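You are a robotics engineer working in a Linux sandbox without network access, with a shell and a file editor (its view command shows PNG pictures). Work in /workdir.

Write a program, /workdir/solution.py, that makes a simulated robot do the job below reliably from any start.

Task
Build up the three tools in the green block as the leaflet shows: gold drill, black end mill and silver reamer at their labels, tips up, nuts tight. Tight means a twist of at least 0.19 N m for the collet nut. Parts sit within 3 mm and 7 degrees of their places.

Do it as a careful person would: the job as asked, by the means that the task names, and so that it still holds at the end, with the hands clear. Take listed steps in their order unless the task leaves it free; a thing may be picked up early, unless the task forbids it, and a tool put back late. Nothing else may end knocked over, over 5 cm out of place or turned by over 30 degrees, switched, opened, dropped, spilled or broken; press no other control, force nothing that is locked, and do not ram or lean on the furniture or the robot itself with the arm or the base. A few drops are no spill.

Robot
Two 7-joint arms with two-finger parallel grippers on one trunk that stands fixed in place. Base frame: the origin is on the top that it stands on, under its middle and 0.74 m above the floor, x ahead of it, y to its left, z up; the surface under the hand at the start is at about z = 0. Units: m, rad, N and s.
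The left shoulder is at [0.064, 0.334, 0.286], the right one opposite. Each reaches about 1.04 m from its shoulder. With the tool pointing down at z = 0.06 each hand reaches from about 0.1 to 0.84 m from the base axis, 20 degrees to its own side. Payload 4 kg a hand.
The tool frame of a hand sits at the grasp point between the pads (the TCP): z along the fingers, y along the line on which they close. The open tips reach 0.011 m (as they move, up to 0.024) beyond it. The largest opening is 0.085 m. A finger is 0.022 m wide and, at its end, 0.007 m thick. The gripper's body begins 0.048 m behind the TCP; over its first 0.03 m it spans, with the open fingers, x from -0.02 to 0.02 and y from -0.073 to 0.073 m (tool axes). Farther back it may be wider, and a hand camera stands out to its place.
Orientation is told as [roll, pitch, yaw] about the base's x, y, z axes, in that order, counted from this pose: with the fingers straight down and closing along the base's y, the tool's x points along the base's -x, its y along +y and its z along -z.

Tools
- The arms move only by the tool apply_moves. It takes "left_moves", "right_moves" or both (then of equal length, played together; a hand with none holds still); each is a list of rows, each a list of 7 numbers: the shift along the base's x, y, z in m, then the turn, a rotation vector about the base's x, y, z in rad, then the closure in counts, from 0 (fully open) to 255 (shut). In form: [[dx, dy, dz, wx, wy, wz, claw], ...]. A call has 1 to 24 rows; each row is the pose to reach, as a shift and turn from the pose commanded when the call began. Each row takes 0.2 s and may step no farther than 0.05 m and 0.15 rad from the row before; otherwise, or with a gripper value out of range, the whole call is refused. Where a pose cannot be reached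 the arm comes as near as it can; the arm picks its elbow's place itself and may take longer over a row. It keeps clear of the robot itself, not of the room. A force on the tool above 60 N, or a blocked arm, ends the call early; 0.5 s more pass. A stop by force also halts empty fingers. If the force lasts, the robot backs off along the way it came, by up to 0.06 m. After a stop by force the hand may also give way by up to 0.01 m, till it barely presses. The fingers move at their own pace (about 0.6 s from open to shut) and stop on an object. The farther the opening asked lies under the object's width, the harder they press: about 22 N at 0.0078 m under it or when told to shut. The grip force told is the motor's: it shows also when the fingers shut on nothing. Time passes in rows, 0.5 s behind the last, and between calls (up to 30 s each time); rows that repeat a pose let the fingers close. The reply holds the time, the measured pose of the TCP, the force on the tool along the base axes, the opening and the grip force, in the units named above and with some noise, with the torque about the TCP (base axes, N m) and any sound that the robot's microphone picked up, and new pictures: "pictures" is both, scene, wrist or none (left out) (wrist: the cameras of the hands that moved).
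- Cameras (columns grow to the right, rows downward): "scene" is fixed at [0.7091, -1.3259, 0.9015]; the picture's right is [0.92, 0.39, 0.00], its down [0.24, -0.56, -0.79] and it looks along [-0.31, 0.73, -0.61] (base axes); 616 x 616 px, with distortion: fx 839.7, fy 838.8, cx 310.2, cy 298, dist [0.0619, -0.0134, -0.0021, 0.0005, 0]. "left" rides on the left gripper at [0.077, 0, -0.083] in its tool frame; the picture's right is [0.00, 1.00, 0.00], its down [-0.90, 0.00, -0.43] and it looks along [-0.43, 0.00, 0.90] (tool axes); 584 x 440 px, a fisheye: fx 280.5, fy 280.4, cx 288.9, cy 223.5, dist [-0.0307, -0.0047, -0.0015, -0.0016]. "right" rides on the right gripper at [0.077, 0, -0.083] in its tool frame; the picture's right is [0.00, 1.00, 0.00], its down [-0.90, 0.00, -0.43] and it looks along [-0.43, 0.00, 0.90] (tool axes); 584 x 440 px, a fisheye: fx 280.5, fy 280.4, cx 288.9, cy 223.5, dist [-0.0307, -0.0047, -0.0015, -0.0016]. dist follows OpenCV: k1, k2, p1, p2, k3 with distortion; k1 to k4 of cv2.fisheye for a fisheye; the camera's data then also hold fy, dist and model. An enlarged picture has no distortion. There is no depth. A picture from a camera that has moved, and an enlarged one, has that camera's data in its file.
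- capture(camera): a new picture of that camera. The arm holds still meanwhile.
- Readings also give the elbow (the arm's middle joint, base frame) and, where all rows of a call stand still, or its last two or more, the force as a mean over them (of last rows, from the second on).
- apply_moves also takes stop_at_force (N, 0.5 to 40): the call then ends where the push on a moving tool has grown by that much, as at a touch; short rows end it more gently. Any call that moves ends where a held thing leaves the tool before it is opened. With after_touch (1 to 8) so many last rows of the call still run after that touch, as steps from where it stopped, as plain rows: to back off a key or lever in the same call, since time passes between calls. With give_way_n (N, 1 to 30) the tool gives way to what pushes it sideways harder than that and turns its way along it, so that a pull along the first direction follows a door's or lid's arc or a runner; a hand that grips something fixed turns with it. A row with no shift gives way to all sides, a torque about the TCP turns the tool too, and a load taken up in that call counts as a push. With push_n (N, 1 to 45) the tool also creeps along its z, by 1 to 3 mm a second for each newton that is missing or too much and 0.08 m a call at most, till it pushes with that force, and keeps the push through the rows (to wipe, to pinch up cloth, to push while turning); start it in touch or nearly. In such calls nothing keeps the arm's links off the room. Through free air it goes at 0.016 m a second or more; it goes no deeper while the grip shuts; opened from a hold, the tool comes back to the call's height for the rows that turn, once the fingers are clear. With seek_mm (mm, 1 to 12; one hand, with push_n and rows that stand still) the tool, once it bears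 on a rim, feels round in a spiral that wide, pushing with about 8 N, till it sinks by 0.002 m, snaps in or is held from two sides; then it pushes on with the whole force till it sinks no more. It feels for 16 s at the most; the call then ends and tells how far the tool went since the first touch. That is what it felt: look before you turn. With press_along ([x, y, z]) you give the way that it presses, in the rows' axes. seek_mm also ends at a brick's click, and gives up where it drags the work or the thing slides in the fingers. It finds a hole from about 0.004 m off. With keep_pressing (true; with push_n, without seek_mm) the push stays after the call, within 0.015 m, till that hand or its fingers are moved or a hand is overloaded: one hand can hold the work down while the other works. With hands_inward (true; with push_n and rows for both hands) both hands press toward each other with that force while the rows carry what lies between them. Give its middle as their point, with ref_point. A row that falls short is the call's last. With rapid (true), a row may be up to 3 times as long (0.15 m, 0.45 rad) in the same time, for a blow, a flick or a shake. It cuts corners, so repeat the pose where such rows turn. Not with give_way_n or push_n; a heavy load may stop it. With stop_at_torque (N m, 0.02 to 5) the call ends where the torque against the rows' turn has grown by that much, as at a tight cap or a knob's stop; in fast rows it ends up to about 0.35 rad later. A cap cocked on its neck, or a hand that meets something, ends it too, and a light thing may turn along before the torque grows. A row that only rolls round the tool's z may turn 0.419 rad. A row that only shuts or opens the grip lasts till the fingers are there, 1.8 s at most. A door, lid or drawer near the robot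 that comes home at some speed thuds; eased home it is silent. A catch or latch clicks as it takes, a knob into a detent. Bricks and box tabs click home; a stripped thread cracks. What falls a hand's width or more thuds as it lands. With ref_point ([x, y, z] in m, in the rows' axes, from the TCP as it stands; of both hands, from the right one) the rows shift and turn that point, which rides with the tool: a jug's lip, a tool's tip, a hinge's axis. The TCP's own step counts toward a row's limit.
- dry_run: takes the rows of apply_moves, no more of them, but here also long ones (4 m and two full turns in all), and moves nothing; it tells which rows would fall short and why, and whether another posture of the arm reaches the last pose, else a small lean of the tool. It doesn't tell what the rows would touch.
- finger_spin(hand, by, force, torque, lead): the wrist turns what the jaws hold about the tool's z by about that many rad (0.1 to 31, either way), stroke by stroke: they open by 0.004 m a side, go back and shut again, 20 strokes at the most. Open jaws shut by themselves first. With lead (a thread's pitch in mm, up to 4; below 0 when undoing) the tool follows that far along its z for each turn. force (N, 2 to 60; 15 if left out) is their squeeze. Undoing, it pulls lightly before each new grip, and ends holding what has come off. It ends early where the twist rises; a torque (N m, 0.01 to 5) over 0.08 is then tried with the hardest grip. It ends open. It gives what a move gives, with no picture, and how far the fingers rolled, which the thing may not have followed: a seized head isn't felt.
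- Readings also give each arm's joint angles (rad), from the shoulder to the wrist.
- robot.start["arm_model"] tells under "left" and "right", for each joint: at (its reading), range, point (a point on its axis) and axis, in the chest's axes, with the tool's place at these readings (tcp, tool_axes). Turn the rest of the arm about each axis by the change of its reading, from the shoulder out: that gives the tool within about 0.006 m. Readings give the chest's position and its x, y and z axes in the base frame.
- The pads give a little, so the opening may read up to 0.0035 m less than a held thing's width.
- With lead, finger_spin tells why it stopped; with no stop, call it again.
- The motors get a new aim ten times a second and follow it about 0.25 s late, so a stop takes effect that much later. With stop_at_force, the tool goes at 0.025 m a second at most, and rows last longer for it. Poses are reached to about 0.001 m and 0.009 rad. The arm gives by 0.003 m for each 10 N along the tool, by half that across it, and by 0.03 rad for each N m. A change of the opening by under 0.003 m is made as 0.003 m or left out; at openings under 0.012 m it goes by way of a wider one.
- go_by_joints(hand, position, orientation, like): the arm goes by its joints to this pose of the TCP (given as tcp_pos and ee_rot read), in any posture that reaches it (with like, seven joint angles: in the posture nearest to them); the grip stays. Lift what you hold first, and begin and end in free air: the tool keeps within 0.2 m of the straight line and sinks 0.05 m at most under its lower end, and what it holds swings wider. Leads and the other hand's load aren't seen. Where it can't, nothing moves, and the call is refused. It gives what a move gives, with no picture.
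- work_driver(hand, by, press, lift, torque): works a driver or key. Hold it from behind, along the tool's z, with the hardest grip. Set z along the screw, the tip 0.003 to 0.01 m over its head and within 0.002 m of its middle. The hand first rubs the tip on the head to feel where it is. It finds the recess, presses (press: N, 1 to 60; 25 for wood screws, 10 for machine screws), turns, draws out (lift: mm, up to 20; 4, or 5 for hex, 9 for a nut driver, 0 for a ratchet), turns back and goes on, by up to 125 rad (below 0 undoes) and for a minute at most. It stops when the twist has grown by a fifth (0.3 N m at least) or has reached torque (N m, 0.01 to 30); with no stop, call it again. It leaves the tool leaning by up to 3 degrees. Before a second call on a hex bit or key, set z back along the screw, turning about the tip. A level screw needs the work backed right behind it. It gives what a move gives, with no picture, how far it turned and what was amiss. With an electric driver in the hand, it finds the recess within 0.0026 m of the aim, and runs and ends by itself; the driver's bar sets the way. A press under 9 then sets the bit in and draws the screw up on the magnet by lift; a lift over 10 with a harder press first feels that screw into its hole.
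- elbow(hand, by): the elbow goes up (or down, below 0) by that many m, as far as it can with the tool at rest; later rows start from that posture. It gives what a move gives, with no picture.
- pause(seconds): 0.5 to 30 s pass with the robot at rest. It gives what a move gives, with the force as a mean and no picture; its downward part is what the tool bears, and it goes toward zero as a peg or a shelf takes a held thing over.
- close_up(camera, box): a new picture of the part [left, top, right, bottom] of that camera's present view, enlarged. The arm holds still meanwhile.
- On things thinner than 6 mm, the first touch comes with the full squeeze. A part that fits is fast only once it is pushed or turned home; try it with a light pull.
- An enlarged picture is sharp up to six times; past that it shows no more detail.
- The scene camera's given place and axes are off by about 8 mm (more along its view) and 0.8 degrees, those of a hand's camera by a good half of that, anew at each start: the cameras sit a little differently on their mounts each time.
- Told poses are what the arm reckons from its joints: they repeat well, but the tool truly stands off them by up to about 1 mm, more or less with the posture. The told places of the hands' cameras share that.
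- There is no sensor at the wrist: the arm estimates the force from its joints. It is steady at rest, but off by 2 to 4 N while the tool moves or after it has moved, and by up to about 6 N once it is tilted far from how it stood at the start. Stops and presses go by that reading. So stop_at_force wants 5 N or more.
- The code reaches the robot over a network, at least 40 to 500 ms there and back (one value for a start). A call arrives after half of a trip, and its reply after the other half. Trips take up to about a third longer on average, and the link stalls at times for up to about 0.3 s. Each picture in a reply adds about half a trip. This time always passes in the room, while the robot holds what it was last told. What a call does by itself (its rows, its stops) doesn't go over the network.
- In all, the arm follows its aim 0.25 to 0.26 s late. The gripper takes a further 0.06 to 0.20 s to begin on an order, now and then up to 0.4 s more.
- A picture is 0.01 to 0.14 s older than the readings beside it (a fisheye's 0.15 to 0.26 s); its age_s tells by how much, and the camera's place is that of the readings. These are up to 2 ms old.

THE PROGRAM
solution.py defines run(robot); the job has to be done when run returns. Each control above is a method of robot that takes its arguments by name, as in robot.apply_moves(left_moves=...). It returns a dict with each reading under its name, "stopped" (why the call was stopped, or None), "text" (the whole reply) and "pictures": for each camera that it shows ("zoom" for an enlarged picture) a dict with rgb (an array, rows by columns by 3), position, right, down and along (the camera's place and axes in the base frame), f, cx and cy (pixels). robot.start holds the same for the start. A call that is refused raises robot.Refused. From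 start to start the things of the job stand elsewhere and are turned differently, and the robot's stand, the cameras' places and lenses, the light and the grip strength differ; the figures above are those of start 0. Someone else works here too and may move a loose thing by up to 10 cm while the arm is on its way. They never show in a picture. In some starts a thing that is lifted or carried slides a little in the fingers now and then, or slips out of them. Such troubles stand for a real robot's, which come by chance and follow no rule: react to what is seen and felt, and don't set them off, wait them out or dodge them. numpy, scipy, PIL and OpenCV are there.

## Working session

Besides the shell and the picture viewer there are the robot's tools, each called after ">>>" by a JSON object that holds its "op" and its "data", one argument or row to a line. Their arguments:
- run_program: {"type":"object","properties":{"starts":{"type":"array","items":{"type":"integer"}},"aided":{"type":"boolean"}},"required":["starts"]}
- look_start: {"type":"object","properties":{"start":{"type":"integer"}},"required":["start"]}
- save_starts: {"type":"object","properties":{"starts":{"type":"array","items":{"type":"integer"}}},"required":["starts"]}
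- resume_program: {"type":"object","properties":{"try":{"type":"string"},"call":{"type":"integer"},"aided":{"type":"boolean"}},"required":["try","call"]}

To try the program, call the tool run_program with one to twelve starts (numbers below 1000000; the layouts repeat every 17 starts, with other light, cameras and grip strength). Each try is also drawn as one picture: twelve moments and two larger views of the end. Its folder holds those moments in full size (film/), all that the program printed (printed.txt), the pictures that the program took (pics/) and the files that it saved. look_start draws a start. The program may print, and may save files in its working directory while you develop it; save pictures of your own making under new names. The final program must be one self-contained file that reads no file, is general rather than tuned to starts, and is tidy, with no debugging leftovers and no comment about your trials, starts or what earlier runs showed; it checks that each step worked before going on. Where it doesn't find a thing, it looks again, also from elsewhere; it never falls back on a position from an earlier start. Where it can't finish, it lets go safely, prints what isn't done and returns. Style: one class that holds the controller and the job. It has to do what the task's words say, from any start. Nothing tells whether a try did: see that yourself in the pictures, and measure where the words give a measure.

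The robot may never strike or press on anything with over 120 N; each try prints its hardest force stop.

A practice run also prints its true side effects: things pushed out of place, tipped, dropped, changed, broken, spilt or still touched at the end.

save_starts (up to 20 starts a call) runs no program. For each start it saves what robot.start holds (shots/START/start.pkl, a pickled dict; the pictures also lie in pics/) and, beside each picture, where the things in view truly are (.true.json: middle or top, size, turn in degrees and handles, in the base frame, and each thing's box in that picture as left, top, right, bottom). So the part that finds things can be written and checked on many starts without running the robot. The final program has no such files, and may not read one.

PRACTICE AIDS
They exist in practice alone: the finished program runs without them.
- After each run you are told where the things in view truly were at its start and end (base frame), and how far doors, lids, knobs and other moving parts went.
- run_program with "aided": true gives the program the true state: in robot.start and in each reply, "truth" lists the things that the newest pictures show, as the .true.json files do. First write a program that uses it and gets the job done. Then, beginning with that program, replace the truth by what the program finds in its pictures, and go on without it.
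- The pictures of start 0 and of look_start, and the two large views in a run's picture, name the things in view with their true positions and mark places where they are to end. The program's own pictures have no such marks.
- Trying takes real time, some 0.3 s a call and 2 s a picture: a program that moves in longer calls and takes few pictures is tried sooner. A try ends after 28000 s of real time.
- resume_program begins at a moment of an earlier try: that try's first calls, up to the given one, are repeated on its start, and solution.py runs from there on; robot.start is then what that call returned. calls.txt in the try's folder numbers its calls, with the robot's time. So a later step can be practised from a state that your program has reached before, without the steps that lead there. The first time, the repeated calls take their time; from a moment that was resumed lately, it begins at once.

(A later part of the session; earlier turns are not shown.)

```bash
cd /workdir/dev; cat parts/d_find.py
```

```text
# ---------------------------------------------------------------- parts

def length_of(kind):
    return KINDS[kind].profile[-1][0]


def width_of(part):
    """The width between the pads that hold it."""
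    return 2 * np.interp(part.grip, *np.transpose(KINDS[part.kind].profile))


def make_part(kind, foot, axis=UP, hidden=0.0):
    """A round thing; hidden is the length of it that stands in a hole."""
    return SimpleNamespace(kind=kind, foot=np.array(foot, float), axis=np.array(axis, float), hidden=hidden, score=0.0,
                           grip=KINDS[kind].grips[np.searchsorted([-0.9, 0.9], -axis[2])])


def set_in(kind, place, height):
    """A part that stands in the block over this place, with its foot so high."""
    return make_part(kind, [*place[:2], height], hidden=round(max(KINDS[kind].rim - height, 0), 3))


def moved(part, turn, shift):
    part = copy(part)
    part.foot, part.axis = turn @ part.foot + shift, turn @ part.axis
    return part


def middle_of(part):
    return part.foot + part.axis * length_of(part.kind) / 2


def grip_of(part):
    return part.foot + part.axis * part.grip


def is_lying(part):
    return bool(part.axis[2] < 0.9)


def shape_of(part):
    """Distance functions of the cylinders that a part is made of."""
    profile = KINDS[part.kind].profile
    return [cylinder(part.foot + low * part.axis, part.foot + high * part.axis, max(lower, upper))
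            for (low, lower), (high, upper) in zip(profile, profile[1:]) if high > low]


def spheres_of(part):
    """Rows of [x, y, z, radius] that cover a part's surface."""
    ring = about_z(np.radians(np.arange(0, 360, 60)))[:, :, 0] @ frame_along(part.axis).T
    points = [part.foot + height * part.axis + (radius - 0.003) * ring for height, radius in KINDS[part.kind].profile]
    points = np.vstack([*points, np.linspace(part.foot, grip_of(part), 5)])
    return np.c_[points, np.full(len(points), 0.005)]


def best_views(scores, count):
    """The mean over the best few views, so that a view that is blocked does no harm."""
    return np.sort(scores, axis=0)[-count:].mean(0)


def refine(part, views, shift, turn=(), blurs=(0.003, 0.001), weight=0.0):
    """Fits a part to the views. The rows of shift (m) and of turn (rad, about its middle) tell which ways,
    and about how far, it may be off; weight holds it back where the pictures tell little."""
    shift, turn = np.reshape(shift, (-1, 3)), np.reshape(turn, (-1, 3))
    middle, half = middle_of(part), length_of(part.kind) / 2

    def placed(offsets):
        axes = Rotation.from_rotvec(offsets[:, len(shift):] @ turn).apply(part.axis)
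        return middle + offsets[:, :len(shift)] @ shift - half * axes, axes

    def match(offsets, blur):
        scores = [outline_match(part.kind, *placed(offsets), view, blur, part.hidden) for view in views]
        return best_views(scores, 3) - weight * np.log1p(offsets ** 2).sum(1)

    offset = np.zeros(len(shift) + len(turn))
    for step, blur in enumerate(blurs):
        offset = offset + maximise(lambda more: match(offset + more, blur), np.full(len(offset), 0.3 ** step),
                                   2 + len(offset), 40 * len(offset))
    feet, axes = placed(offset[None])
    fitted = copy(part)
    fitted.foot, fitted.axis = feet[0], axes[0]
    fitted.score = match(offset[None], blurs[-1])[0] + weight * np.log1p(offset ** 2).sum()
    return fitted


def scan(kind, rest, spots, views, keep):
    """The best few separate places, over the spots, for a thing that rests in this way."""
    tilt, height = rest
    hidden = 0.0 if tilt else round(max(length_of(kind) / 2 - height, 0), 3)
    turns = np.radians(np.arange(0, 360, 15)) if 0 < tilt < 3 else [0.0]
    axes = np.repeat(about_z(turns) @ [np.sin(tilt), 0, np.cos(tilt)], len(spots), 0)
    middles = np.tile(spots, (len(turns), 1)) + height * UP
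    feet = middles - axes * length_of(kind) / 2
    scores = np.zeros((len(views), len(feet)), np.float32)
    for row, view in zip(scores, views):
        shown = np.flatnonzero(read_pixels(view.seen, project(view, middles)) > 0)
        for first in range(0, len(shown), 4000):
            chunk = shown[first:first + 4000]
            row[chunk] = outline_match(kind, feet[chunk], axes[chunk], view, 0.004, hidden, 24)
    scores, found = best_views(scores, 3), []
    while len(found) < keep and scores.max(initial=0) > 0.05:
        best = scores.argmax()
        part = make_part(kind, feet[best], axes[best], hidden)
        found.append(refine(part, views, 0.002 * np.eye(3)[:2], [0.1 * UP] * bool(tilt), (0.002,)))
        scores[(np.linalg.norm(middles - middles[best], axis=1) < 0.012) & (axes @ axes[best] > 0)] = 0
    return found


def settle(part, views):
    """Fits a part closely to the views. It is left as it rests, unless it lies and there is more than one view:
    then it may also lean on something."""
    part = refine(part, views, 0.001 * np.eye(3)[:2], [0.03 * UP] * is_lying(part), (0.002, 0.001))
    if is_lying(part) and len(views) > 1:
        leaning = refine(part, views, 0.003 * np.eye(3), 0.12 * frame_along(part.axis).T[:2], (0.005, 0.002, 0.001))
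        least_lean = 0.2 if part.kind in LABELS else 0.08  # flutes make a cutter seem to lean a little
        if leaning.score > part.score + 0.05 and abs(leaning.axis[2] - part.axis[2]) > least_lean:
            return leaning
    return part


def certainty(part, views):
    """How sure it is that a fitted part is there: a real one shows also along the weaker half of its outline.
    A part that leans is more easily matched by chance, and so is a plain cutter: one that stands by an empty hole,
    one that lies by any stripe, so that one also has to stand out."""
    edges = [outline_edges(part.kind, part.foot[None], part.axis[None], view, 0.001, part.hidden) for view in views]
    weaker = np.sort(np.reshape(edges, (len(views), 16, -1)).mean(-1))[:, :8].mean()
    leans = min(abs(np.cos(tilt) - part.axis[2]) for tilt, _ in KINDS[part.kind].rests) > 0.01
    sureness = (part.score + weaker) / 2 - 0.08 * leans
    if part.kind not in LABELS:
        return sureness
    return sureness - (0.17 if part.hidden else 0.36 - 0.5 * np.mean([contrast_of(part, view) for view in views]))


def strip_of(cutter, view, heights, sides):
    """The picture's colours at these heights on a cutter, and so far to the side of its axis."""
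    across = unit(np.cross(cutter.axis, view.eye - cutter.foot))
    points = cutter.foot + np.outer(heights, cutter.axis)[:, None] + np.outer(sides, across)
    return read_pixels(cv2.GaussianBlur(view.rgb.astype(np.float32), (0, 0), 1), project(view, points)) + 5


def contrast_of(cutter, view):
    """From 0 to 1: how much a lying cutter differs, all along, from what is beside it and beyond its ends."""
    heights = np.linspace(0.1, 0.9, 16) * length_of(cutter.kind)
    strip = np.log(strip_of(cutter, view, heights, [-0.008, *np.linspace(-0.004, 0.004, 7), 0.008]) + 15)
    ends = np.log(strip_of(cutter, view, [-0.008, length_of(cutter.kind) + 0.008], [0]) + 15)
    gaps = np.min([np.abs(strip[:, 1:-1] - other).mean(-1) for other in (strip[:, :1], strip[:, -1:], *ends)], axis=0)
    return np.minimum(gaps.mean(1) / 0.15, 1).mean()


def colour_of(cutter, view):
    """How much a cutter looks like the gold drill, the black end mill and the silver reamer."""
    body, beside = (np.median(strip_of(cutter, view, np.linspace(0.022, 0.068, 24), [-out, out]), axis=(0, 1))
                    for out in (0.002, 0.012))
    return {"drill": 2 * np.log(body[0] / body[2]), "mill": np.log(beside.sum() / body.sum()), "reamer": 0.0}


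def flutes_ahead(cutter, view):
    """Above 0 where the fluted half of a cutter, which changes along its length, is the one that its axis points to."""
    heights = np.linspace(0.1, 0.9, 120) * length_of(cutter.kind)
    strip = np.log(strip_of(cutter, view, heights, np.linspace(-0.004, 0.004, 17)).mean(-1) + 15)
    behind, ahead = ((strip[6:] - strip[:-6]) ** 2).reshape(2, -1).mean(-1) + 1e-6
    return np.log(ahead / behind)


def tip_ahead(cutter, views):
    """The lying cutter, turned end for end if its flutes show at its foot."""
    if sum(flutes_ahead(cutter, view) for view in views) > 0:
        return cutter
    turned = make_part(cutter.kind, cutter.foot + length_of(cutter.kind) * cutter.axis, -cutter.axis)
    return settle(refine(turned, views, 0.004 * turned.axis), views)
```

```bash
cd /workdir/dev; sed -n 1,430p parts/e_job.py
```

```text
class ToolBuilder:
    """Drives the arm that is nearer to the block, and builds the three tools with it.
    A step that does not work raises RuntimeError; the robot then backs off, looks again and repeats it."""

    def __init__(self, robot):
        self.robot, self.readings = robot, dict(robot.start)
        self.hand = self.shoulder = self.camera = self.block = None
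        self.opening = FULL_OPENING
        self.mount = np.zeros(6)
        self.fixtures, self.slabs = [], []
        self.survey_shifts = cycle([(0, 0), (0.05, -0.05), (-0.05, 0.04), (0, -0.03)])
        self.sockets = [SimpleNamespace(x=step * SOCKET_PITCH, cutter=None, stack=[], tight=False)
                        for step in (0, -1, 1)]
        self.loose, self.misses, self.stock_known, self.strewn, self.touches = [], [], False, False, 0
        self.held = self.taken_from = self.unseated = self.lost = self.last_seen = None

    # ------------------------------------------------------------ moving

    def call(self, control, **arguments):
        """Makes a move; tells whether it was stopped on the way."""
        self.readings.update(getattr(self.robot, control)(**arguments))
        if self.held and self.reading("gripper_width") < 0.55 * width_of(self.held):
            self.lost = moved(self.held, tool_axes(self.pose()), self.pose()[:3])
            self.held, self.strewn = None, True
            self.forget(self.lost)
            raise RuntimeError(f"the {self.lost.kind} has slipped out of the fingers")
        return bool(self.readings["stopped"])

    def reading(self, name, hand=None):
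        return np.array(self.readings[f"{hand or self.hand}_{name}"])

    def pose(self):
        return np.r_[self.reading("tcp_pos"), self.reading("ee_rot")]

    def rows(self, path, start=None):
        pose = self.pose() if start is None else start
        turns = Rotation.from_matrix(tool_axes(path) @ tool_axes(pose).T).as_rotvec()
        claw = round(float(np.clip((FULL_OPENING - self.opening) / METRES_PER_COUNT, 0, 255)))
        return {f"{self.hand}_moves": [[*row, claw] for row in np.c_[path[:, :3] - pose[:3], turns].tolist()]}

    def joints(self):
        return joints_of(self.shoulder, self.pose())

    def follow(self, path, **options):
        """Moves along the poses; tells whether the move was stopped on the way."""
        return any(self.call("apply_moves", **self.rows(path[first:first + 24]), **options)
                   for first in range(0, len(path), 24))

    def line_to(self, goal, step=0.03):
        """The poses along a straight line from here."""
        pose = self.pose()
        change = np.r_[goal[:3] - pose[:3], wrap(goal[3:] - pose[3:])]
        count = int(max(np.linalg.norm(change[:3]) / step, np.abs(change[3:]).sum() / 0.14)) + 1
        return np.linspace(pose, pose + change, count + 1)[1:]

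    def move(self, path):
        """Goes along the poses through free air and comes to rest."""
        if self.follow(np.vstack([path, path[-1], path[-1]])) or np.linalg.norm(self.pose()[:3] - path[-1, :3]) > 0.005:
            raise RuntimeError("the arm did not get where it should")

    def lower(self, goal):
        """Goes down to the goal, the last of the way slowly; tells whether it touched something."""
        pose = self.pose()
        slow = min(0.032, (pose[2] - goal[2]) * 2 / 3)
        heights = np.r_[np.linspace(pose[2] - goal[2], slow, 9)[1:], np.linspace(slow, 0, 17)[1:]]
        return self.follow(raised(goal, heights), stop_at_force=7)

    def grip(self, opening):
        if opening != self.opening:
            self.opening = opening
            self.follow(np.tile(self.pose(), (2, 1)))

    def close_on(self, part):
        self.grip(0)
        if abs(self.reading("gripper_width") - width_of(part)) > max(0.004, 0.17 * width_of(part)):
            self.grip(width_of(part) + PLAY)
            self.misses.append(middle_of(part))
            self.forget(part)
            raise RuntimeError(f"the fingers did not get hold of the {part.kind}")

    def spheres(self):
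        """The hand as it is now, with what it holds, even if that has slid."""
        if not self.held:
            return hand_spheres(self.opening)
        slid = moved(self.held, np.eye(3), -SLIDE * UP @ tool_axes(self.pose()))
        return np.vstack([hand_spheres(width_of(self.held)), spheres_of(self.held), spheres_of(slid)[:12]])

    def known_parts(self):
        stacked = [part for socket in self.sockets for part in socket.stack]
        return self.loose + stacked + [self.unseated] * bool(self.unseated)

    def obstacles(self, ignore=()):
        return self.fixtures + [piece for part in self.known_parts() if not any(part is other for other in ignore)
                                for piece in shape_of(part)]

    def room_at(self, point):
        return min(point[2], *(distance(point) for distance in self.obstacles()))

    def merit_of(self, spots):
        """How well spots on the bench suit a part: in the open, but near the block."""
        room = np.min([distance(spots) for distance in self.obstacles()], axis=0)
        return np.minimum(room, 0.07) - 0.06 * np.linalg.norm((spots - self.block)[..., :2], axis=-1)

    def has_room(self, part):
        """Whether a part can be where it seems to be, without sinking into something."""
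        return self.room_at(middle_of(part)) > min(height for _, height in KINDS[part.kind].rests) - 0.003

    def clearance(self, poses, spheres, ignore=(), floor=0.0):
        """How far the spheres keep from everything at each pose; below 0 also where the arm can't take the pose."""
        joints = joints_of(self.shoulder, poses)
        room, points = room_of(joints), sphere_centres(spheres, poses)
        upper_arm = (poses_of(self.shoulder, joints)[1] - self.shoulder)[:, None]
        share = np.clip(((points - self.shoulder) * upper_arm).sum(-1) / UPPER_ARM ** 2, 0, 1)[..., None]
        gaps = np.minimum(np.linalg.norm(points - self.shoulder - share * upper_arm, axis=-1) - 0.058,
                          points[..., 2] - floor)
        for distance in self.obstacles(ignore):
            gaps = np.minimum(gaps, distance(points))
        return np.minimum((gaps - spheres[:, 3]).min(-1), np.where(room < 0, room, 1))

    def clearance_above(self, poses, rises, spheres, ignore):
        """The least clearance on the way straight up from each pose."""
        gaps = np.ones(len(poses))
        for share in (0, 1, 0.5, 0.25, 0.75, 0.1):
            free = gaps > 0
            if free.any():
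                gaps[free] = np.minimum(gaps[free], self.clearance(raised(poses, share * rises)[free], spheres, ignore))
        return gaps

    def waypoints(self, ends, spheres):
        """Postures with the hand in free air over the bench, those nearest to the way between the ends first."""
        random, count = np.random.default_rng(0), 600
        between = ends[0] + random.uniform(-0.2, 1.2, (count, 6)).clip(0, 1) * (ends[1] - ends[0])
        places = on_bench(self.block, random.uniform([-0.45, -0.25, 0.15], [0.45, 0.1, 0.4], (count, 3)))
        poses = poses_of(self.shoulder, between)[0]
        poses[:, 3:5] *= random.uniform(-0.5, 1.5, (count, 1)).clip(0, 1)
        joints = joints_of(self.shoulder, np.c_[places, poses[:, 3:]])
        joints[:, 5] = between[:, 5] + random.normal(0, 0.5, count)
        joints = joints[self.clearance(poses_of(self.shoulder, joints)[0], spheres, floor=TRAVEL_HEIGHT) > 0.015]
        return joints[np.argsort(np.linalg.norm((joints[:, None] - ends) * JOINT_SWEEPS, axis=-1).sum(1))]

    def route(self, goal):
        """The joint angles at the corners of a free way to the goal; none if there is no way.
        If there is no direct one, straight legs branch out from both ends until they meet."""
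        spheres, floor = self.spheres(), TRAVEL_HEIGHT - 0.015
        poses = np.array([self.pose(), goal])
        ends, margins = joints_of(self.shoulder, poses), self.clearance(poses, spheres, floor=floor) - 0.002

        def advance(start, end):
            line = np.linspace(start, end, int(np.linalg.norm((end - start) * JOINT_SWEEPS) / 0.012) + 2)
            path = poses_of(self.shoulder, line)[0]
            needed = (margins + 0.1 * np.linalg.norm(path[:, None, :3] - poses[:, :3], axis=-1)).min(1)
            blocked = self.clearance(path, spheres, floor=floor) < np.minimum(needed, 0.012)
            return line[int(0.7 * blocked.argmax())] if blocked.any() else end

        if np.array_equal(advance(*ends), ends[1]):
            return list(ends)
        trees = [[[end]] for end in ends]
        for attempt, target in enumerate(self.waypoints(ends, spheres)):
            for tree in trees[::(-1) ** attempt]:
                chain = min(tree, key=lambda chain: np.linalg.norm((chain[-1] - target) * JOINT_SWEEPS))
                target = advance(chain[-1], target)
                tree.append([*chain, target])
            if trees[0][-1][-1] is trees[1][-1][-1]:
                corners = trees[0][-1] + trees[1][-1][-2::-1]
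                for first, corner in enumerate(corners):
                    del corners[first + 1:next((last for last in range(len(corners) - 1, first + 1, -1)
                                                if advance(corner, corners[last]) is corners[last]), 0)]
                return corners
        return []

    def travel(self, goal, onward=()):
        """Goes to the goal by the joints, so that the arm keeps the posture that the plans count on.
        Tells whether it got there and can go on through the further poses."""
        corners, mirror = self.route(goal), np.resize([1 if self.hand == "left" else -1, 1], 7)
        for start, end in zip(corners, corners[1:]):
            for joints in np.linspace(start, end, int(np.abs(end - start)[:5].max()) + 2)[1:]:
                pose, like = poses_of(self.shoulder, joints)[0].tolist(), (np.insert(joints, 2, 0) * mirror).tolist()
                try:
                    if self.call("go_by_joints", hand=self.hand, position=pose[:3], orientation=pose[3:], like=like):
                        raise RuntimeError("the arm met something on its way")
                except self.robot.Refused:
                    return False
        if corners and onward:
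            return "every row" in self.robot.dry_run(**self.rows(np.array(onward)))["text"]
        return bool(corners)

    def back_off(self):
        """Lifts the hand clear of the work; an empty hand first opens a little."""
        if not self.held:
            self.grip(min(max(self.opening, self.reading("gripper_width") + PLAY / 2), FULL_OPENING))
        pose = self.pose()
        heights = np.arange(0, 0.175 - lowest(self.spheres(), pose), 0.01)
        if len(heights):
            gaps = self.clearance(raised(pose, heights), self.spheres(), floor=TRAVEL_HEIGHT - 0.015)
            self.follow(self.line_to(raised(pose, heights[np.argmax(np.minimum(gaps, 0.012))])))

    # ------------------------------------------------------------ seeing

    def view_of(self, picture):
        spheres = hand_spheres(self.reading("gripper_width"))
        return make_view(picture, self.mount, np.c_[sphere_centres(spheres, self.pose()), spheres[:, 3]])

    def pixel_of(self, point):
        """Where a point shows in the hand camera now, and how far it is from it."""
        local = (point - self.pose()[:3]) @ tool_axes(self.pose())
        return project(self.camera, local), np.linalg.norm(local - self.camera.eye)

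    def close_up(self, point, radius):
        pixel, distance = self.pixel_of(point)
        half = np.clip(radius / distance * self.camera.focal[0], 49, 200)
        corner = np.clip(pixel - half, 0, np.array(self.camera.seen.shape[::-1]) - 2 * half)
        reply = self.robot.close_up(camera=self.hand, box=[int(edge) for edge in [*corner, *corner + 2 * half]])
        return self.view_of(reply["pictures"]["zoom"])

    def go_to_view(self, point, distances, cost_of, floor=TRAVEL_HEIGHT):
        """Brings the camera to a clear view of the point. cost_of rates the directions to it and the wrist's turns."""
        choices = grid(distances, np.radians(np.arange(-20, 51, 10)), np.radians(np.arange(0, 360, 15)))
        poses = poses_holding(CAMERA_PLACE + choices[:, :1] * CLEAR_SIGHT, point, choices * [0, 1, 1])
        sights, joints = -tool_axes(poses) @ CLEAR_SIGHT, joints_of(self.shoulder, poses)
        room, twists = room_of(joints), joints[:, 5]
        rays = point + np.linspace(0.03, 0.18, 11)[:, None, None] * sights
        hidden = np.min([distance(rays).min(0) for distance in self.obstacles()], axis=0)
        costs = cost_of(sights, twists) + 4 * choices[:, 0]
        costs -= 50 * np.minimum(hidden, 0.02) + 5 * np.minimum(room, 0.04)
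        order = np.flatnonzero(room > 0)[np.argsort(costs[room > 0])]
        free = (pose for first in range(0, len(order), 60) for batch in [poses[order[first:first + 60]]]
                for pose in batch[self.clearance(batch, self.spheres(), floor=floor - 0.01) > 0.01])
        return any(self.travel(pose) for pose in islice(free, 0, 15, 3))

    def look_at(self, point, radius, side=None, earlier=()):
        """A close-up of the point: from this side or else from nearby, and from elsewhere than the earlier views.
        None if the camera can't be brought there."""
        twist, used = self.joints()[5], [unit(view.eye - point) for view in earlier]

        def cost_of(sights, twists):
            askew = np.abs(np.arccos(sights[:, 2]) - 0.4) if side is None else np.linalg.norm(sights - side, axis=1)
            repeated = sum(np.maximum(0.4 - np.linalg.norm(sights - sight, axis=1), 0) for sight in used)
            return 2 * askew + 5 * repeated + 0.15 * np.abs(twists - twist)

        return self.close_up(point, radius) if self.go_to_view(point, [0.18, 0.22, 0.26, 0.31], cost_of) else None

    def choose_hand(self):
        """Finds the block roughly, if need be by turning the hand cameras about, and takes the arm next to it."""
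        pictures = list(self.robot.start["pictures"].values())
        for turn in (1.0, -2.0, 1.0, None):
            self.block = find_block([make_view(picture) for picture in pictures])
            if self.block is not None or turn is None:
                break
            rows = [[0, 0, 0, 0, 0, turn * step / 8, 0] for step in range(1, 9)]
            self.call("apply_moves", left_moves=rows, right_moves=rows, pictures="both")
            pictures = list(self.readings["pictures"].values())
        if self.block is None:
            raise RuntimeError("the green block is not in sight")
        self.hand = "left" if self.block[1] > 0 else "right"
        self.shoulder = SHOULDERS[self.hand]
        self.camera = make_view(self.robot.capture(camera=self.hand)["pictures"][self.hand])
        (eye, axes), pose = self.camera.told, self.pose()
        self.camera.told = (eye - pose[:3]) @ tool_axes(pose), axes @ tool_axes(pose)
        set_mount(self.camera, self.mount)
        self.fixtures = self.robot_shapes() + [slope(places_round(self.block, [0], [0.13], [0])[0], 0.9)]

    def robot_shapes(self):
        """The post, the base of this arm, and the other arm, which stays where it is."""
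        other = "left" if self.hand == "right" else "right"
        tcp, elbow = self.reading("tcp_pos", other), self.reading("elbow", other)
        wrist = tcp - WRIST_TO_TCP * tool_axes(np.r_[tcp, self.reading("ee_rot", other)])[:, 2]
        return [cylinder(0 * UP, 0.085 * UP, 0.054), box([-0.022, 0, 0.088], np.eye(3), [0.196, 0.066, 0.04]),
                cylinder(0.1 * UP, [-0.14, 0, 0.78], 0.026),
                cylinder(self.shoulder * [1, 1, 0], self.shoulder + 0.05 * UP, 0.052),
                cylinder(*(tcp + np.outer([-0.07, 1.15], wrist - tcp)), 0.1), cylinder(wrist, elbow, 0.07)]

    def survey(self, shift):
        """Wide views from all over the bench, and close-ups of the sockets while the camera is not yet calibrated."""
        side = np.sign(about_z(self.block[2])[:2, 0] @ (self.block - self.shoulder)[:2])
        wide, close = [], []
        self.grip(FULL_OPENING)
        for x, y, turn in STATIONS:
            point = on_bench(self.block, [side * x + shift[0], y + shift[1], 0])
            if self.go_to_view(point, [0.35, 0.39, 0.43], lambda sights, twists: (
                    3 * np.arccos(sights[:, 2].clip(-1, 1)) + np.abs(twists + side * np.radians(turn))), 0.16):
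                wide.append(self.view_of(self.robot.capture(camera=self.hand)["pictures"][self.hand]))
                for socket in [] if self.mount.any() else sockets_of(self.block):
                    pixel, distance = self.pixel_of(socket)
                    if distance < 0.38 and np.linalg.norm(pixel - self.camera.centre + [0, 40]) < 150:
                        close.append(self.close_up(socket, 0.06))
        if len(wide) < 3:
            raise RuntimeError("the bench can't be surveyed")
        return wide, close

    def map_fixtures(self, views):
        """Finds the two blue stands and the leaflet."""
        guesses = partial(places_round, self.block)
        blue, places = [colour_lead(view, 2) for view in views], []
        for length, width, height in (PARTS_STAND, CHUCK_STAND):
            spots = guesses(np.arange(-0.6, 0.65, 0.02), np.arange(-0.3, 0.3, 0.02), [0])
            spots = spots[np.argsort(-agreement(views, blue, spots * [1, 1, 0] + height * UP))[:160]]
            fits = [fit_panel(views, blue, height * UP, [length / 2, 0, 0], [0, width / 2, 0],
                              np.vstack([spots + np.radians(first + turn) * UP for turn in range(0, 60, 15)]))
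                    for first in (0, 60, 120)]
            places.append(max(fits, key=lambda fit: fit[1])[0])
        face = np.array(LEAFLET) * [0, 0.5, 0.5]
        leaflet, _ = fit_panel(views, [paleness(view) for view in views], face, [LEAFLET[0] / 2, 0, 0], face,
                               guesses(np.arange(-0.3, 0.3, 0.03), np.arange(0.08, 0.35, 0.02), np.arange(-20, 21, 8)))
        self.set_fixtures(*places, leaflet)

    def set_fixtures(self, parts_stand, chuck_stand, leaflet):
        wall = np.r_[(leaflet + about_z(self.block[2]) @ [0, 0.35, 0])[:2], self.block[2]]
        self.slabs = [(self.block, PLATE), (parts_stand, PARTS_STAND), (self.block, BLOCK), (chuck_stand, CHUCK_STAND)]
        self.fixtures = self.robot_shapes() + [slab(*each) for each in self.slabs]
        self.fixtures += [slab(np.r_[socket[:2], self.block[2]], KEYS) for socket in sockets_of(self.block)]
        self.fixtures += [slab(wall, (3, 0.2, 2)), slope(leaflet, LEAFLET[0] + 0.02)]

    def read_labels(self):
        """Tells each socket which cutter belongs into it; returns the close-ups."""
        side = about_z(self.block[2]) @ [0, -0.6, 0.8]
        scores, views = np.zeros((3, 3)), [[], [], []]
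        for index in [1, 0, 2] * 3:
            if scores[index].max() < 0.45 and not (views[index] and (scores.max(1) > 0.45).sum() > 1):
                x = self.sockets[index].x
                if view := self.look_at(on_bench(self.block, [x, -0.03, 0.055]), 0.06, side, views[index]):
                    views[index].append(view)
                    scores[index] = np.maximum(scores[index], read_label(view, self.block, x))
        if (scores.max(1) > 0.4).sum() < 2:
            raise RuntimeError("the labels can't be read")
        for socket, column in zip(self.sockets, best_pairing(scores)):
            socket.cutter = list(LABELS)[column]
        return sum(views, [])

    def spots_round(self, centre, length, width):
        """Points on the bench, and on the fixtures' tops, where there is room for a part.
        Only one that has fallen can be on the block or on the chucks' stand."""
        spots = grid(np.arange(-length / 2, length / 2, 0.003), np.arange(-width / 2, width / 2, 0.003), [0])
        spots = on_bench(np.r_[centre[:2], self.block[2]], spots)
        for place, size in self.slabs[:4 if self.strewn else 2]:
            spots[slab(place, size)(spots + 0.001 * UP) < 0, 2] = size[2]
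        for distance in self.obstacles():
            spots = spots[distance(spots + 0.012 * UP) > 0.006]
        return spots

    def missing(self):
        """The kinds of the parts whose place is not known, one entry for each part."""
        kinds = ["chuck"] * 3 + ["nut"] * 3 + list(LABELS) + ["collet"] * 3
        for part in self.known_parts():
            kinds.remove(part.kind if part.kind in kinds else next(kind for kind in kinds if kind in LABELS))
        return kinds

    def leads(self, views, former):
        """Places that are worth a close look, as (kinds, point, reach): where parts were before, then clear outlines
        of standing parts, then by turns the faint outlines and whatever stands out from the bench, above all near
        the place where a part was last seen."""
        yield from (([part.kind], middle_of(part), 0.012) for part in former)
        odd, faint = [oddness(view) for view in views], []
        for kind in self.wanted(KINDS):
            rest, spots = KINDS[kind].rests[0], self.spots_round(self.block, 1.25, 0.6)
            spots = spots[spots[:, 2] == PARTS_STAND[2]] if kind in LABELS else spots
            spots = spots[np.argsort(-agreement(views, odd, spots + rest[1] * UP))[:15000]]
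            for part in sorted(scan(kind, rest, spots, views, 8), key=lambda part: -part.score):
                if part.score > (0.2 if kind == "chuck" else 0.3):
                    yield [kind], middle_of(part), 0.012
                else:
                    faint.append(part)
        faint.sort(key=lambda part: -part.score)
        spots = self.spots_round(self.block, 1.25, 0.6) + 0.012 * UP
        origin = self.block if self.last_seen is None else self.last_seen
        merits = carving(views, odd, spots) / (1 + ((spots - origin)[:, :2] ** 2).sum(1) / 0.3 ** 2)
        merits *= np.clip(np.min([distance(spots) for distance in self.obstacles()], axis=0) / 0.025, 0.3, 1)
        for index in range(12):
            spot = spots[merits.argmax()]
            merits[np.linalg.norm(spots - spot, axis=1) < 0.035] = 0
            yield list(KINDS), spot, 0.036
            yield from [([part.kind], middle_of(part), 0.012) for part in faint[index:index + 1]]

    def wanted(self, kinds):
        """Those of the kinds that are missing; one of the missing cutters stands for them all."""
        missing = self.missing()
        cutters = [kind for kind in missing if kind in LABELS] * any(kind in LABELS for kind in kinds)
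        return [kind for kind in KINDS if kind in cutters[:1] or kind in missing and kind in set(kinds) - set(LABELS)]

    def inspect(self, kinds, point, reach, least):
        """If a part of these kinds is missing, takes a close look round the point, and notes down the missing part
        that shows best there. One that lies, or that does not show clearly, has to show from more sides, and then
        with the least certainty; a faint one does not count where the fingers have found nothing before."""
        if not self.wanted(kinds) or self.room_at(point) < 0.003:
            return
        views, spots = [], self.spots_round(point, 2 * reach, 2 * reach)
        while len(spots) and len(views) < 3 and (view := self.look_at(point, 0.05 + reach, earlier=views)):
            views.append(blank_edges(view, self.slabs))
            fits = [part for kind in self.wanted([*kinds, "chuck", "collet", "nut"]) for rest in KINDS[kind].rests
                    for part in scan(kind, rest, spots, views, 3)]
            fits = [settle(part, views) for part in sorted(fits, key=partial(certainty, views=views))[-4:]]
            part = max(filter(self.has_room, fits), key=partial(certainty, views=views), default=None)
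            if not part or certainty(part, views) < 0.7 * least and (reach > 0.02 or len(views) > 1):
                return
            missed = any(np.linalg.norm(middle_of(part) - place) < 0.02 for place in self.misses)
            if certainty(part, views) > [0.35 + is_lying(part), 0.25, 0.25 if missed else least][len(views) - 1]:
                if part.kind in LABELS:
                    part = tip_ahead(part, views) if is_lying(part) else part
                    part.colours = colour_of(part, view)
                return self.loose.append(part)
            point = middle_of(part)
            spots = np.vstack([spots, self.spots_round(point, 0.03, 0.03)])

    def take_stock(self):
        """Finds the fixtures and all parts that are not yet in the block. While one is missing, it looks again
        from somewhat other places, and makes do with less certainty."""
        lost, self.lost = self.lost, None
        for socket in self.sockets if lost else ():
            if self.due(socket) == lost.kind and np.linalg.norm((lost.foot - self.axis_of(socket))[:2]) < 0.03:
                self.stock_known = True
                return self.check_seat(socket)
        former, self.loose = self.loose, []
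        for least, shift in zip((0.17, 0.14, 0.11, 0.09), self.survey_shifts):
            wide, close = self.survey(shift)
            if not self.mount.any():
                self.block = fit_block(wide, self.block)
                self.block, self.mount = calibrate(wide + close, self.block, self.mount)
                set_mount(self.camera, self.mount)
            self.map_fixtures(wide)
            if not self.sockets[0].cutter:
                self.block, self.mount = calibrate(wide + close + self.read_labels(), self.block, self.mount)
            del close
            for lead in self.leads(wide, former):
                self.inspect(*lead, least)
                if not self.missing():
                    self.name_cutters()
                    self.stock_known = True
                    return
        raise LookupError("can't find: " + ", ".join(self.missing()))
```

```bash
cd /workdir/dev; sed -n 431,870p parts/e_job.py
```

```text
    def forget(self, part):
        """Has the part searched for anew."""
        self.loose, self.stock_known = [other for other in self.loose if other is not part], False
        self.last_seen = middle_of(part)

    def name_cutters(self):
        cutters = [part for part in self.loose if part.kind in LABELS]
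        placed = [part.kind for part in self.known_parts()[len(self.loose):]]
        kinds = [kind for kind in LABELS if kind not in placed]
        if cutters:
            scores = np.array([[cutter.colours[kind] for kind in kinds] for cutter in cutters])
            for cutter, column in zip(cutters, best_pairing(scores)):
                cutter.kind = kinds[column]

    # ------------------------------------------------------------ taking and placing

    def due(self, socket):
        """The kind of part that goes next into the socket."""
        return ("chuck", "collet", socket.cutter, "nut", None)[len(socket.stack)]

    def axis_of(self, socket):
        """Where the socket's axis meets the bench: by the last part that was put in."""
        return socket.stack[-1].foot * [1, 1, 0] if socket.stack else on_bench(self.block, [socket.x, 0, 0])

    def placings(self, held, socket, headings):
        """For each heading: the pose in which to let go of the held part, the pose above that to come by,
        and the clearance between the two."""
        kind, width = KINDS[held.kind], width_of(held)
        lean = [np.arctan2(held.axis[1], -held.axis[2]), np.arcsin(held.axis[0])]
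        seated = poses_holding(held.foot, self.axis_of(socket) + kind.seat * UP,
                               np.c_[np.tile(lean, (len(headings), 1)), headings])
        spheres = np.unique(np.vstack([hand_spheres(width), hand_spheres(width + PLAY)]), axis=0)
        drop = max(kind.rim + 0.001 - lowest(spheres, seated[0]), 0)
        top = max([TRAVEL_HEIGHT] + [part.foot[2] + length_of(part.kind) for part in socket.stack])
        rise = top + SLIDE + 0.01 - kind.seat
        gaps = self.clearance_above(raised(seated, drop), rise - drop, spheres, [*socket.stack, self.unseated])
        return raised(seated, drop), raised(seated, rise), gaps - (drop > 0.018 or held.grip != kind.grips[0])

    def rest_for(self, kind, lean):
        """The most upright rest in which a hand that leans so over a part can put it down, and what that costs."""
        rests = np.array([rest for rest in KINDS[kind].rests if rest[0] or kind not in LABELS])
        tilts = np.abs(np.abs(lean)[..., None] - rests[:, 0])
        costs = rests[:, 0] + tilts / 2 + 10 * np.maximum(tilts - 0.9, 0)
        return rests[costs.argmin(-1)], costs.min(-1)

    def grasps(self, part, socket=None):
        """Yields (cost, pose of the grasp, pose above it), the best first; with a socket, only such as let the part
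        be placed there. The pads lie along the part; the hand may lean over it and come from any side."""
        kind, spheres = KINDS[part.kind], hand_spheres(width_of(part) + PLAY)
        choices = grid(kind.depths, HEADINGS - np.pi, HEADINGS)
        turns = frame_along(part.axis, UP if is_lying(part) else (1, 0, 0))
        turns = turns @ Rotation.from_euler("yz", choices[:, 1:]).as_matrix()
        depth, lean, _ = choices.T
        overlap = depth * np.abs(np.sin(lean)) + 0.011 * np.abs(np.cos(lean))
        usable = (turns[:, 2, 2] > np.cos(MOST_LEAN)) & (np.abs(turns[:, 2, 1]) < 0.6) & (overlap > 0.003)
        usable &= (np.abs(lean) < MOST_LEAN) & (part.grip == kind.grips[0]) | (not socket)
        (depth, lean, _), turns = choices[usable].T, turns[usable]
        if not usable.any():
            return
        points = np.outer(tip_reach(width_of(part)) - depth, UP)
        poses = poses_holding(points, grip_of(part), Rotation.from_matrix(turns).as_euler("xyz"))
        joints, tilts = joints_of(self.shoulder, poses), np.arccos(turns[:, 2, 2].clip(-1, 1))
        room = room_of(joints)
        costs = np.maximum(np.abs(lean), tilts) if socket else tilts / 2 + self.rest_for(part.kind, lean)[1]
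        costs += 30 * (kind.depths[0] - depth) + 0.5 * np.abs(turns[:, 2, 1]) - 5 * np.minimum(room, 0.04)
        costs += 0.02 * np.abs(joints[:, 5] - self.joints()[5])
        order = np.flatnonzero(room > 0)[np.argsort(costs[room > 0])]
        rises = max(TRAVEL_HEIGHT, spheres_of(part)[:, 2].max() + 0.012) - lowest(spheres, poses)

        @lru_cache(maxsize=None)
        def can_place(reach, lean):
            held = copy(part)
            held.axis = np.array([np.sin(lean), 0, -np.cos(lean)])
            held.foot = reach * UP - part.grip * held.axis
            return self.placings(held, socket, self.block[2] + HEADINGS)[2].max() > 0.004

        for first in range(0, len(order), 110):
            batch = order[first:first + 110]
            gaps = self.clearance_above(poses[batch], np.maximum(rises[batch], self.lift_of(part)), spheres, [part])
            found = [(costs[index] - 25 * min(gap, 0.012), poses[index], raised(poses[index], rises[index]))
                     for index, gap in zip(batch, gaps)
                     if gap > 0.001 + 0.002 * self.touches and (not socket or can_place(points[index, 2], lean[index]))]
            yield from sorted(found, key=lambda grasp: grasp[0])

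    def lift_of(self, part):
        """How far a part must be lifted to clear the things on the bench."""
        return max(TRAVEL_HEIGHT + SLIDE + 0.01 - spheres_of(part)[:, 2].min(), 0.085)

    def take_hold(self, part, socket=None):
        """Comes over the part, makes sure of where it is now, and grips it; tells whether it was in reach."""
        self.grip(width_of(part) + PLAY)
        for _ in range(3):
            grasp = next((grasp for _, grasp, above in islice(self.grasps(part, socket), self.touches, 24, 3)
                          if self.travel(above, [grasp])), None)
            if grasp is None:
                return False
            view = self.close_up(middle_of(part), 0.035 + length_of(part.kind) / 3)
            turns = [0.06 * UP] * is_lying(part)
            seen = settle(refine(part, [view], 0.003 * np.eye(3)[:2], turns, (0.006, 0.003)), [view])
            if certainty(seen, [view]) < 0.1:
                self.forget(part)
                self.unseated = None
                raise RuntimeError(f"the {part.kind} is no longer where it was")
            shift, turn = grip_of(seen) - grip_of(part), np.linalg.norm(seen.axis - part.axis)
            vars(part).update(vars(seen))
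            if np.linalg.norm(shift) < 0.004 and turn < 0.05:
                break
        grasp = grasp + np.r_[shift, 0, 0, 0]
        self.move(self.line_to(raised(grasp, self.pose()[2] - grasp[2])))
        if self.follow(self.line_to(grasp, 0.006), stop_at_force=9):
            self.touches += 1
            self.forget(part)
            raise RuntimeError(f"the fingers touched something on their way to the {part.kind}")
        self.close_on(part)
        pose, axes = self.pose(), tool_axes(self.pose())
        self.held, self.taken_from = moved(part, axes.T, -pose[:3] @ axes), pose
        self.held.foot[1], self.held.hidden = 0.0, 0.0
        self.held.axis = unit(self.held.axis * [1, 0, 1])
        self.loose, self.unseated, self.touches = [other for other in self.loose if other is not part], None, 0
        return True

    def take(self, part, socket=None):
        if self.take_hold(part, socket):
            self.move(self.line_to(raised(self.pose(), self.lift_of(part)), 0.015))
        return bool(self.held)

    def drag_out(self, chuck):
        """Pulls a lying chuck that can't be lifted where it is into the open, by its foot; tells whether it could."""
        chuck.grip = 0.012
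        try:
            if not self.take_hold(chuck):
                return False
        finally:
            chuck.grip = KINDS["chuck"].grips[1]
        ways = np.pad(about_z(HEADINGS)[:, :, 0], ((0, 0), (0, 3)))
        gaps = [self.clearance(self.pose() + far * ways, self.spheres(), floor=-1) for far in np.linspace(0.01, 0.1, 7)]
        way = ways[np.argmax(10 * np.minimum(np.min(gaps, axis=0), 0.002) + gaps[-1])]
        self.follow(self.line_to(self.pose() + 0.1 * way, 0.005), stop_at_force=9)
        dragged = moved(self.held, tool_axes(self.pose()), self.pose()[:3])
        self.loose.append(make_part("chuck", dragged.foot, dragged.axis))
        self.let_go(raised(self.pose(), 0.11))
        return True

    def push_out(self, part):
        """Pushes a hemmed-in part into the open with the shut fingers; tells whether there was a way."""
        self.grip(0)
        spheres, body, middle = self.spheres(), spheres_of(part)[:, :3], middle_of(part)
        choices = grid([-0.008, 0, 0.008], [-0.45, 0, 0.45], [-0.8, -0.4, 0, 0.4, 0.8], HEADINGS[::3])
        choices = choices[np.argsort(np.abs(choices) @ [50, 1, 1, 0])]
        steps, ways = np.linspace(0, 0.08, 9)[:, None], about_z(HEADINGS)[:, :, 0]
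        gaps = np.min([distance(body + (steps * ways[:, None])[..., None, :]).min(-1)
                       for distance in self.obstacles([part])], axis=0)
        ways = ways[gaps.min(1) > np.minimum(gaps[:, 0], 0.003) - 0.001]
        for way in sorted(ways, key=lambda way: -self.merit_of((middle + 0.07 * way) * [1, 1, 0] + 0.004 * UP)):
            tips = middle - way * (((middle - body) @ way).max() + 0.018) + np.outer(choices[:, 0], np.cross(way, UP))
            poses = poses_holding(tip_reach(0) * UP, tips, choices[:, 1:])
            poses[:, 2] += middle[2] - 0.003 - lowest(spheres, poses)
            poses = poses[self.clearance_above(poses, np.full(len(poses), 0.13), spheres, ()) > 0.001]
            for shift in steps[1:] * np.r_[way, 0, 0, 0]:
                poses = poses[self.clearance(poses + shift, spheres, [part]) > 0.001] if len(poses) else poses
            for pose in poses[:9:3]:
                if self.travel(raised(pose, 0.13), [pose, pose + shift]):
                    self.forget(part)
                    self.strewn = True
                    if not self.follow(self.line_to(pose, 0.006), stop_at_force=9):
                        self.follow(self.line_to(pose + shift, 0.004), stop_at_force=9)
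                    self.follow(self.line_to(raised(self.pose() - shift / 20, 0.13), 0.015))
                    return True
        return False

    def set_down(self, socket):
        """Puts the held part down in the open, as upright as the hand can, and turned so that it is easy to take."""
        lean, choices = np.arctan2(self.held.axis[0], -self.held.axis[2]), []
        (tilt, height), _ = self.rest_for(self.held.kind, lean)
        spots = self.spots_round(on_bench(self.block, [0, -0.03, 0]), 0.8, 0.28)
        spots = spots[spots[:, 2] == 0][::23] + height * UP
        angles = grid([0], [lean - np.copysign(tilt, lean)], HEADINGS[::3])
        poses = np.array([poses_holding(middle_of(self.held), spot, angles) for spot in spots])
        merits = self.merit_of(spots) + [min(room_of(joints_of(self.shoulder, each)).max(), 0.04) for each in poses]
        for _ in range(8):
            best, merit = merits.argmax(), merits.max()
            merits[np.linalg.norm(spots - spots[best], axis=1) < 0.05] = -1
            gaps = self.clearance_above(raised(poses[best], 0.004), 0.15, hand_spheres(width_of(self.held) + PLAY), ())
            for pose, gap in zip(poses[best][gaps > 0.001], gaps[gaps > 0.001]):
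                part = moved(self.held, tool_axes(pose), pose[:3])
                part = make_part(part.kind, part.foot, part.axis)
                grasp = next(self.grasps(part, socket), None) or next(self.grasps(part), [9])
                choices.append((grasp[0] - 25 * min(gap, 0.012) - 10 * merit, pose, part))
        for _, pose, part in sorted(choices, key=lambda choice: choice[0])[:12]:
            above = raised(pose, self.lift_of(part))
            if self.travel(above, [pose]):
                self.lower(raised(pose, -0.001))
                self.let_go(above)
                return self.loose.append(part)
        self.put_back()

    def put_back(self):
        """Puts the held part down where it was taken."""
        above, self.stock_known = raised(self.taken_from, 0.14), False
        if not self.travel(above):
            raise RuntimeError(f"there is no room to put the {self.held.kind} down")
        self.lower(self.taken_from)
        self.let_go(above)

    def let_go(self, above):
        opening, self.held = width_of(self.held) + PLAY, None
        self.grip(opening)
        self.move(self.line_to(above, 0.015))

    def come_over(self, socket):
        """Brings the held part upright over the socket; tells whether it got there."""
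        if -self.held.axis[2] < np.cos(MOST_LEAN + 0.1):
            return False
        poses, aboves, gaps = self.placings(self.held, socket, self.block[2] + HEADINGS)
        joints = joints_of(self.shoulder, poses)
        costs = 0.1 * np.abs(joints[:, 5] - self.joints()[5])
        costs -= 25 * np.minimum(gaps, 0.02) + 10 * np.minimum(room_of(joints), 0.04)
        best = [index for index in np.argsort(costs) if gaps[index] > 0.002]
        return any(self.travel(aboves[index], [poses[index]]) for index in best[:12:2])

    def place(self, socket):
        """Lowers the held part into the socket and lets go. Where it meets the rim, it is tried a little aside."""
        name, kind = self.held.kind, KINDS[self.held.kind]
        if socket.stack and name != "nut":
            view = self.close_up(self.axis_of(socket) + kind.rim * UP, 0.05)
            socket.stack[-1] = refine(socket.stack[-1], [view], 0.0007 * np.eye(3)[:2], weight=0.01)
        (release,), (above,), _ = self.placings(self.held, socket, self.pose()[5:])
        foot = (tool_axes(release) @ self.held.foot)[2]
        release = raised(release, -0.002 * (release[2] + foot < kind.seat + 0.0005))
        for step in range(19):
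            aside = np.r_[0.0008 * np.sqrt(step) * about_z(2.4 * step)[:, 0], 0, 0, 0]
            self.move(self.line_to(above + aside))
            self.lower(release + aside)
            if self.pose()[2] + foot < max(kind.rim - 0.004, kind.seat + SLIDE + 0.002):
                if name == "chuck" and self.pose()[2] + foot > kind.seat + 0.003:
                    self.unseated = make_part(name, self.axis_of(socket) + (kind.seat + KEY_HEIGHT) * UP)
                return self.let_go(above + aside)
            self.move(self.line_to(above + aside))
        self.set_down(socket)
        raise RuntimeError(f"the {name} does not go in")

    def sighting(self, name, socket, heights):
        """The part on the socket's axis, with its foot at one of these heights, that two close-ups show best."""
        base = self.axis_of(socket)
        point = base + (KINDS[name].seat + 0.6 * length_of(name)) * UP
        views = [self.close_up(point, 0.06)]
        side = 0.8 * UP - 0.6 * unit((views[0].eye - point) * [1, 1, 0] @ about_z(1.2))
        views += filter(None, [self.look_at(point, 0.06, side, views)])
        fits = [refine(set_in(name, base, height), views, 0.0007 * np.eye(3), 0.02 * np.eye(3)[:2], (0.002,), 0.01)
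                for height in heights]
        return max(fits, key=lambda fit: fit.score), views

    def check_seat(self, socket):
        name = self.due(socket)
        kind = KINDS[name]
        rises = [0] if name in LABELS else np.arange(0, min(max(kind.rim - kind.seat, 0.012), 0.02), 0.003)
        self.unseated = None
        for _ in range(2):
            part, views = self.sighting(name, socket, np.add(kind.seat, rises))
            crown = [outline_match(name, part.foot[None], part.axis[None], view, 0.002, kind.crown) for view in views]
            if np.mean(crown) > kind.clear:
                break
        else:
            self.strewn = True
            self.forget(part)
            raise RuntimeError(f"the {name} does not show in its place")
        if part.foot[2] > kind.seat + 0.004 or part.axis[2] < np.cos(0.12):
            self.unseated = part
            raise RuntimeError(f"the {name} does not sit right")
        part = set_in(name, middle_of(part), kind.seat)
        socket.stack.append(refine(part, views, 0.0007 * np.eye(3)[:2], weight=0.01))

    def make_room(self, part):
        """Shifts a part that can't be taken where it is, or takes up a neighbour that may be in the way."""
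        if part.kind == "chuck" and is_lying(part) and self.drag_out(part):
            return
        for other in sorted(self.loose, key=lambda other: np.linalg.norm(middle_of(other) - middle_of(part))):
            near = np.linalg.norm(middle_of(other) - middle_of(part)) < 0.09
            if near and other is not part and not other.hidden and self.take(other):
                return
        self.touches = 0
        if part.hidden or part is self.unseated or not self.push_out(part):
            self.forget(part)
            raise RuntimeError(f"the {part.kind} is out of reach")

    def install(self, socket):
        """Puts in the part that is due; of several, the one that is easiest to take.
        One that lies awkwardly is only put down anew."""
        name = self.due(socket)
        if not self.held and not (self.unseated and name == "chuck"):
            parts = [self.unseated] if self.unseated else [part for part in self.loose if part.kind == name]
            part = min(parts, key=lambda part: next(self.grasps(part, socket), [np.inf])[0])
            if not self.take(part, socket) and not self.take(part):
                return self.make_room(part)
        if self.held:
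            if self.held.kind != name or not self.come_over(socket):
                return self.set_down(socket if self.held.kind == name else None)
            self.place(socket)
        if self.unseated and name == "chuck":
            self.turn_home(socket)
        self.check_seat(socket)

    # ------------------------------------------------------------ turning

    def come_round(self, socket, part, middle, top):
        """Brings the open fingers down round a part in the socket, at the height of middle; returns a run of poses,
        as long and as upright as there is room for, that turns it clockwise. The part lies as deep between the pads
        as the top of the tool allows, since they squeeze harder there."""
        self.grip(width_of(part) + PLAY)
        headings, strokes = -0.13 * np.arange(70), []
        for lean in np.radians([0, 10, -10, 20, -20, 30, -30]):
            point = max((top - middle) * np.cos(lean) + 0.005 * abs(np.sin(lean)) + 0.0025 - PALM_DEPTH, 0.003) * UP
            poses = poses_holding(point, self.axis_of(socket) + middle * UP, grid([0], [lean], headings))
            gaps = self.clearance_above(poses, 0.08, self.spheres(), [*socket.stack, part])
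            gaps = np.minimum(gaps, room_of(joints_of(self.shoulder, poses)))
            for count in (22, 16, 10, 7):
                least = np.lib.stride_tricks.sliding_window_view(gaps, count).min(1)
                if least.max() > 0.002:
                    strokes.append((abs(lean) - 0.02 * count, poses[least.argmax():][:count]))
        for _, stroke in sorted(strokes, key=lambda item: item[0])[:8]:
            if self.travel(raised(stroke[0], 0.085), list(stroke[::3])):
                if self.follow(self.line_to(stroke[0], 0.006), stop_at_force=9):
                    raise RuntimeError(f"the fingers touched something on their way to the {part.kind}")
                return stroke
        raise RuntimeError(f"the hand can't get round the {part.kind}")

    def turn_home(self, socket):
        """Presses the chuck onto the keys and turns it, by half a turn at the most, until its slots drop over them."""
        chuck, level = self.unseated, KINDS["chuck"].seat + KEY_HEIGHT
        stroke = self.come_round(socket, chuck, level + chuck.grip, level + length_of("chuck"))
        for index in islice(cycle(range(0, len(stroke) - 3, 3)), 10):
            if index == 0:
                self.grip(width_of(chuck) + PLAY)
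                self.follow(self.line_to(stroke[0]))
                self.close_on(chuck)
            path, height = np.linspace(stroke[index], stroke[index + 3], 9)[1:], self.pose()[2]
            self.follow(raised(path, height - stroke[0, 2]), push_n=6, press_along=[0, 0, -1])
            if self.pose()[2] < max(height - 0.0025, stroke[0, 2] - 0.0055):
                break
        self.grip(width_of(chuck) + PLAY)
        self.move(self.line_to(raised(self.pose(), 0.06), 0.015))

    def swing(self, poses):
        """Turns through the poses. They count from the first one, so that a load does not draw the hand aside."""
        if self.call("apply_moves", **self.rows(poses[1:], poses[0]), rapid=True):
            raise RuntimeError("the hand was stopped in its turn")

    def twist_along(self, poses):
        """Turns through the poses one by one; returns the mean reading of the twist."""
        readings = []
        for first in range(len(poses) - 1):
            self.swing(poses[first:first + 2])
            readings.append(self.reading("torque")[2])
        return np.mean(readings)

    def tighten(self, socket):
        """Screws the nut down stroke by stroke until the pads slip on it, then checks its twist and its height."""
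        (cutter, nut), home = socket.stack[2:], KINDS["nut"].seat - THREAD_LENGTH
        stroke = self.come_round(socket, nut, home + 0.012, cutter.foot[2] + length_of(cutter.kind))
        stroke = raised(stroke, np.linspace(0, -0.001, len(stroke)))[::3]
        turns = max(nut.foot[2] - home, 0) / THREAD_PITCH + 0.5
        for _ in np.arange(0, turns * 2 * np.pi, stroke[0, 5] - stroke[-1, 5]):
            self.close_on(nut)
            self.swing(stroke)
            self.grip(width_of(nut) + PLAY)
            self.swing(stroke[::-1])
        steps = np.linspace(stroke[0], stroke[2], 9)
        idle = self.twist_along(steps)
        self.swing(stroke[2::-1])
        self.close_on(nut)
        twist = self.twist_along(steps) - idle
        self.grip(width_of(nut) + PLAY)
        self.move(self.line_to(raised(self.pose(), 0.06), 0.015))
        seen, _ = self.sighting("nut", socket, home + np.arange(-0.003, 0.011, 0.003))
        nut.foot[2], is_down = seen.foot[2], seen.foot[2] < KINDS["nut"].seat - THREAD_PITCH
        if twist < TIGHT and not is_down:
            self.unseated = socket.stack.pop()
            raise RuntimeError("the nut has not caught its thread")
        if twist < TIGHT or not is_down:
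            raise RuntimeError("the nut is not tight yet")
        socket.tight = True

    # ------------------------------------------------------------ the job

    def next_step(self):
        """The first step of the leaflet that is not yet done, or None."""
        if not self.stock_known and not self.held:
            return self.take_stock
        for level in range(4):
            for socket in self.sockets:
                if len(socket.stack) == level:
                    return partial(self.install, socket)
                if level == 3 and not socket.tight:
                    return partial(self.tighten, socket)
        return None

    def build(self):
        self.choose_hand()
        attempts = Counter()
        while step := self.next_step():
            progress = sum(len(socket.stack) + socket.tight for socket in self.sockets)
            attempts[progress] += 1
            if attempts[progress] > 14:
                raise RuntimeError("this step has been tried too often")
            try:
                step()
            except (RuntimeError, self.robot.Refused) as trouble:
                print(f"Once more: {trouble}.")
                self.back_off()

    def leave(self):
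        """Sets down what is still held, where it was taken, and takes the hand clear."""
        with suppress(RuntimeError, self.robot.Refused):
            if self.held:
                self.put_back()
        self.back_off()
        self.follow(self.line_to(raised(self.pose(), 0.05)))

    def run(self):
        try:
            self.build()
            print("The three tools are built and their nuts are tight.")
        except Exception as trouble:
            print(f"Stopped: {trouble}.")
            for socket in self.sockets:
                left = ["chuck", "collet", "cutter", "nut", "tightening"][len(socket.stack) + socket.tight:]
                print(f"Not done for the {socket.cutter or 'tool'}: {', '.join(left) or 'nothing'}.")
        if self.hand:
            self.leave()


def run(robot):
    ToolBuilder(robot).run()
```

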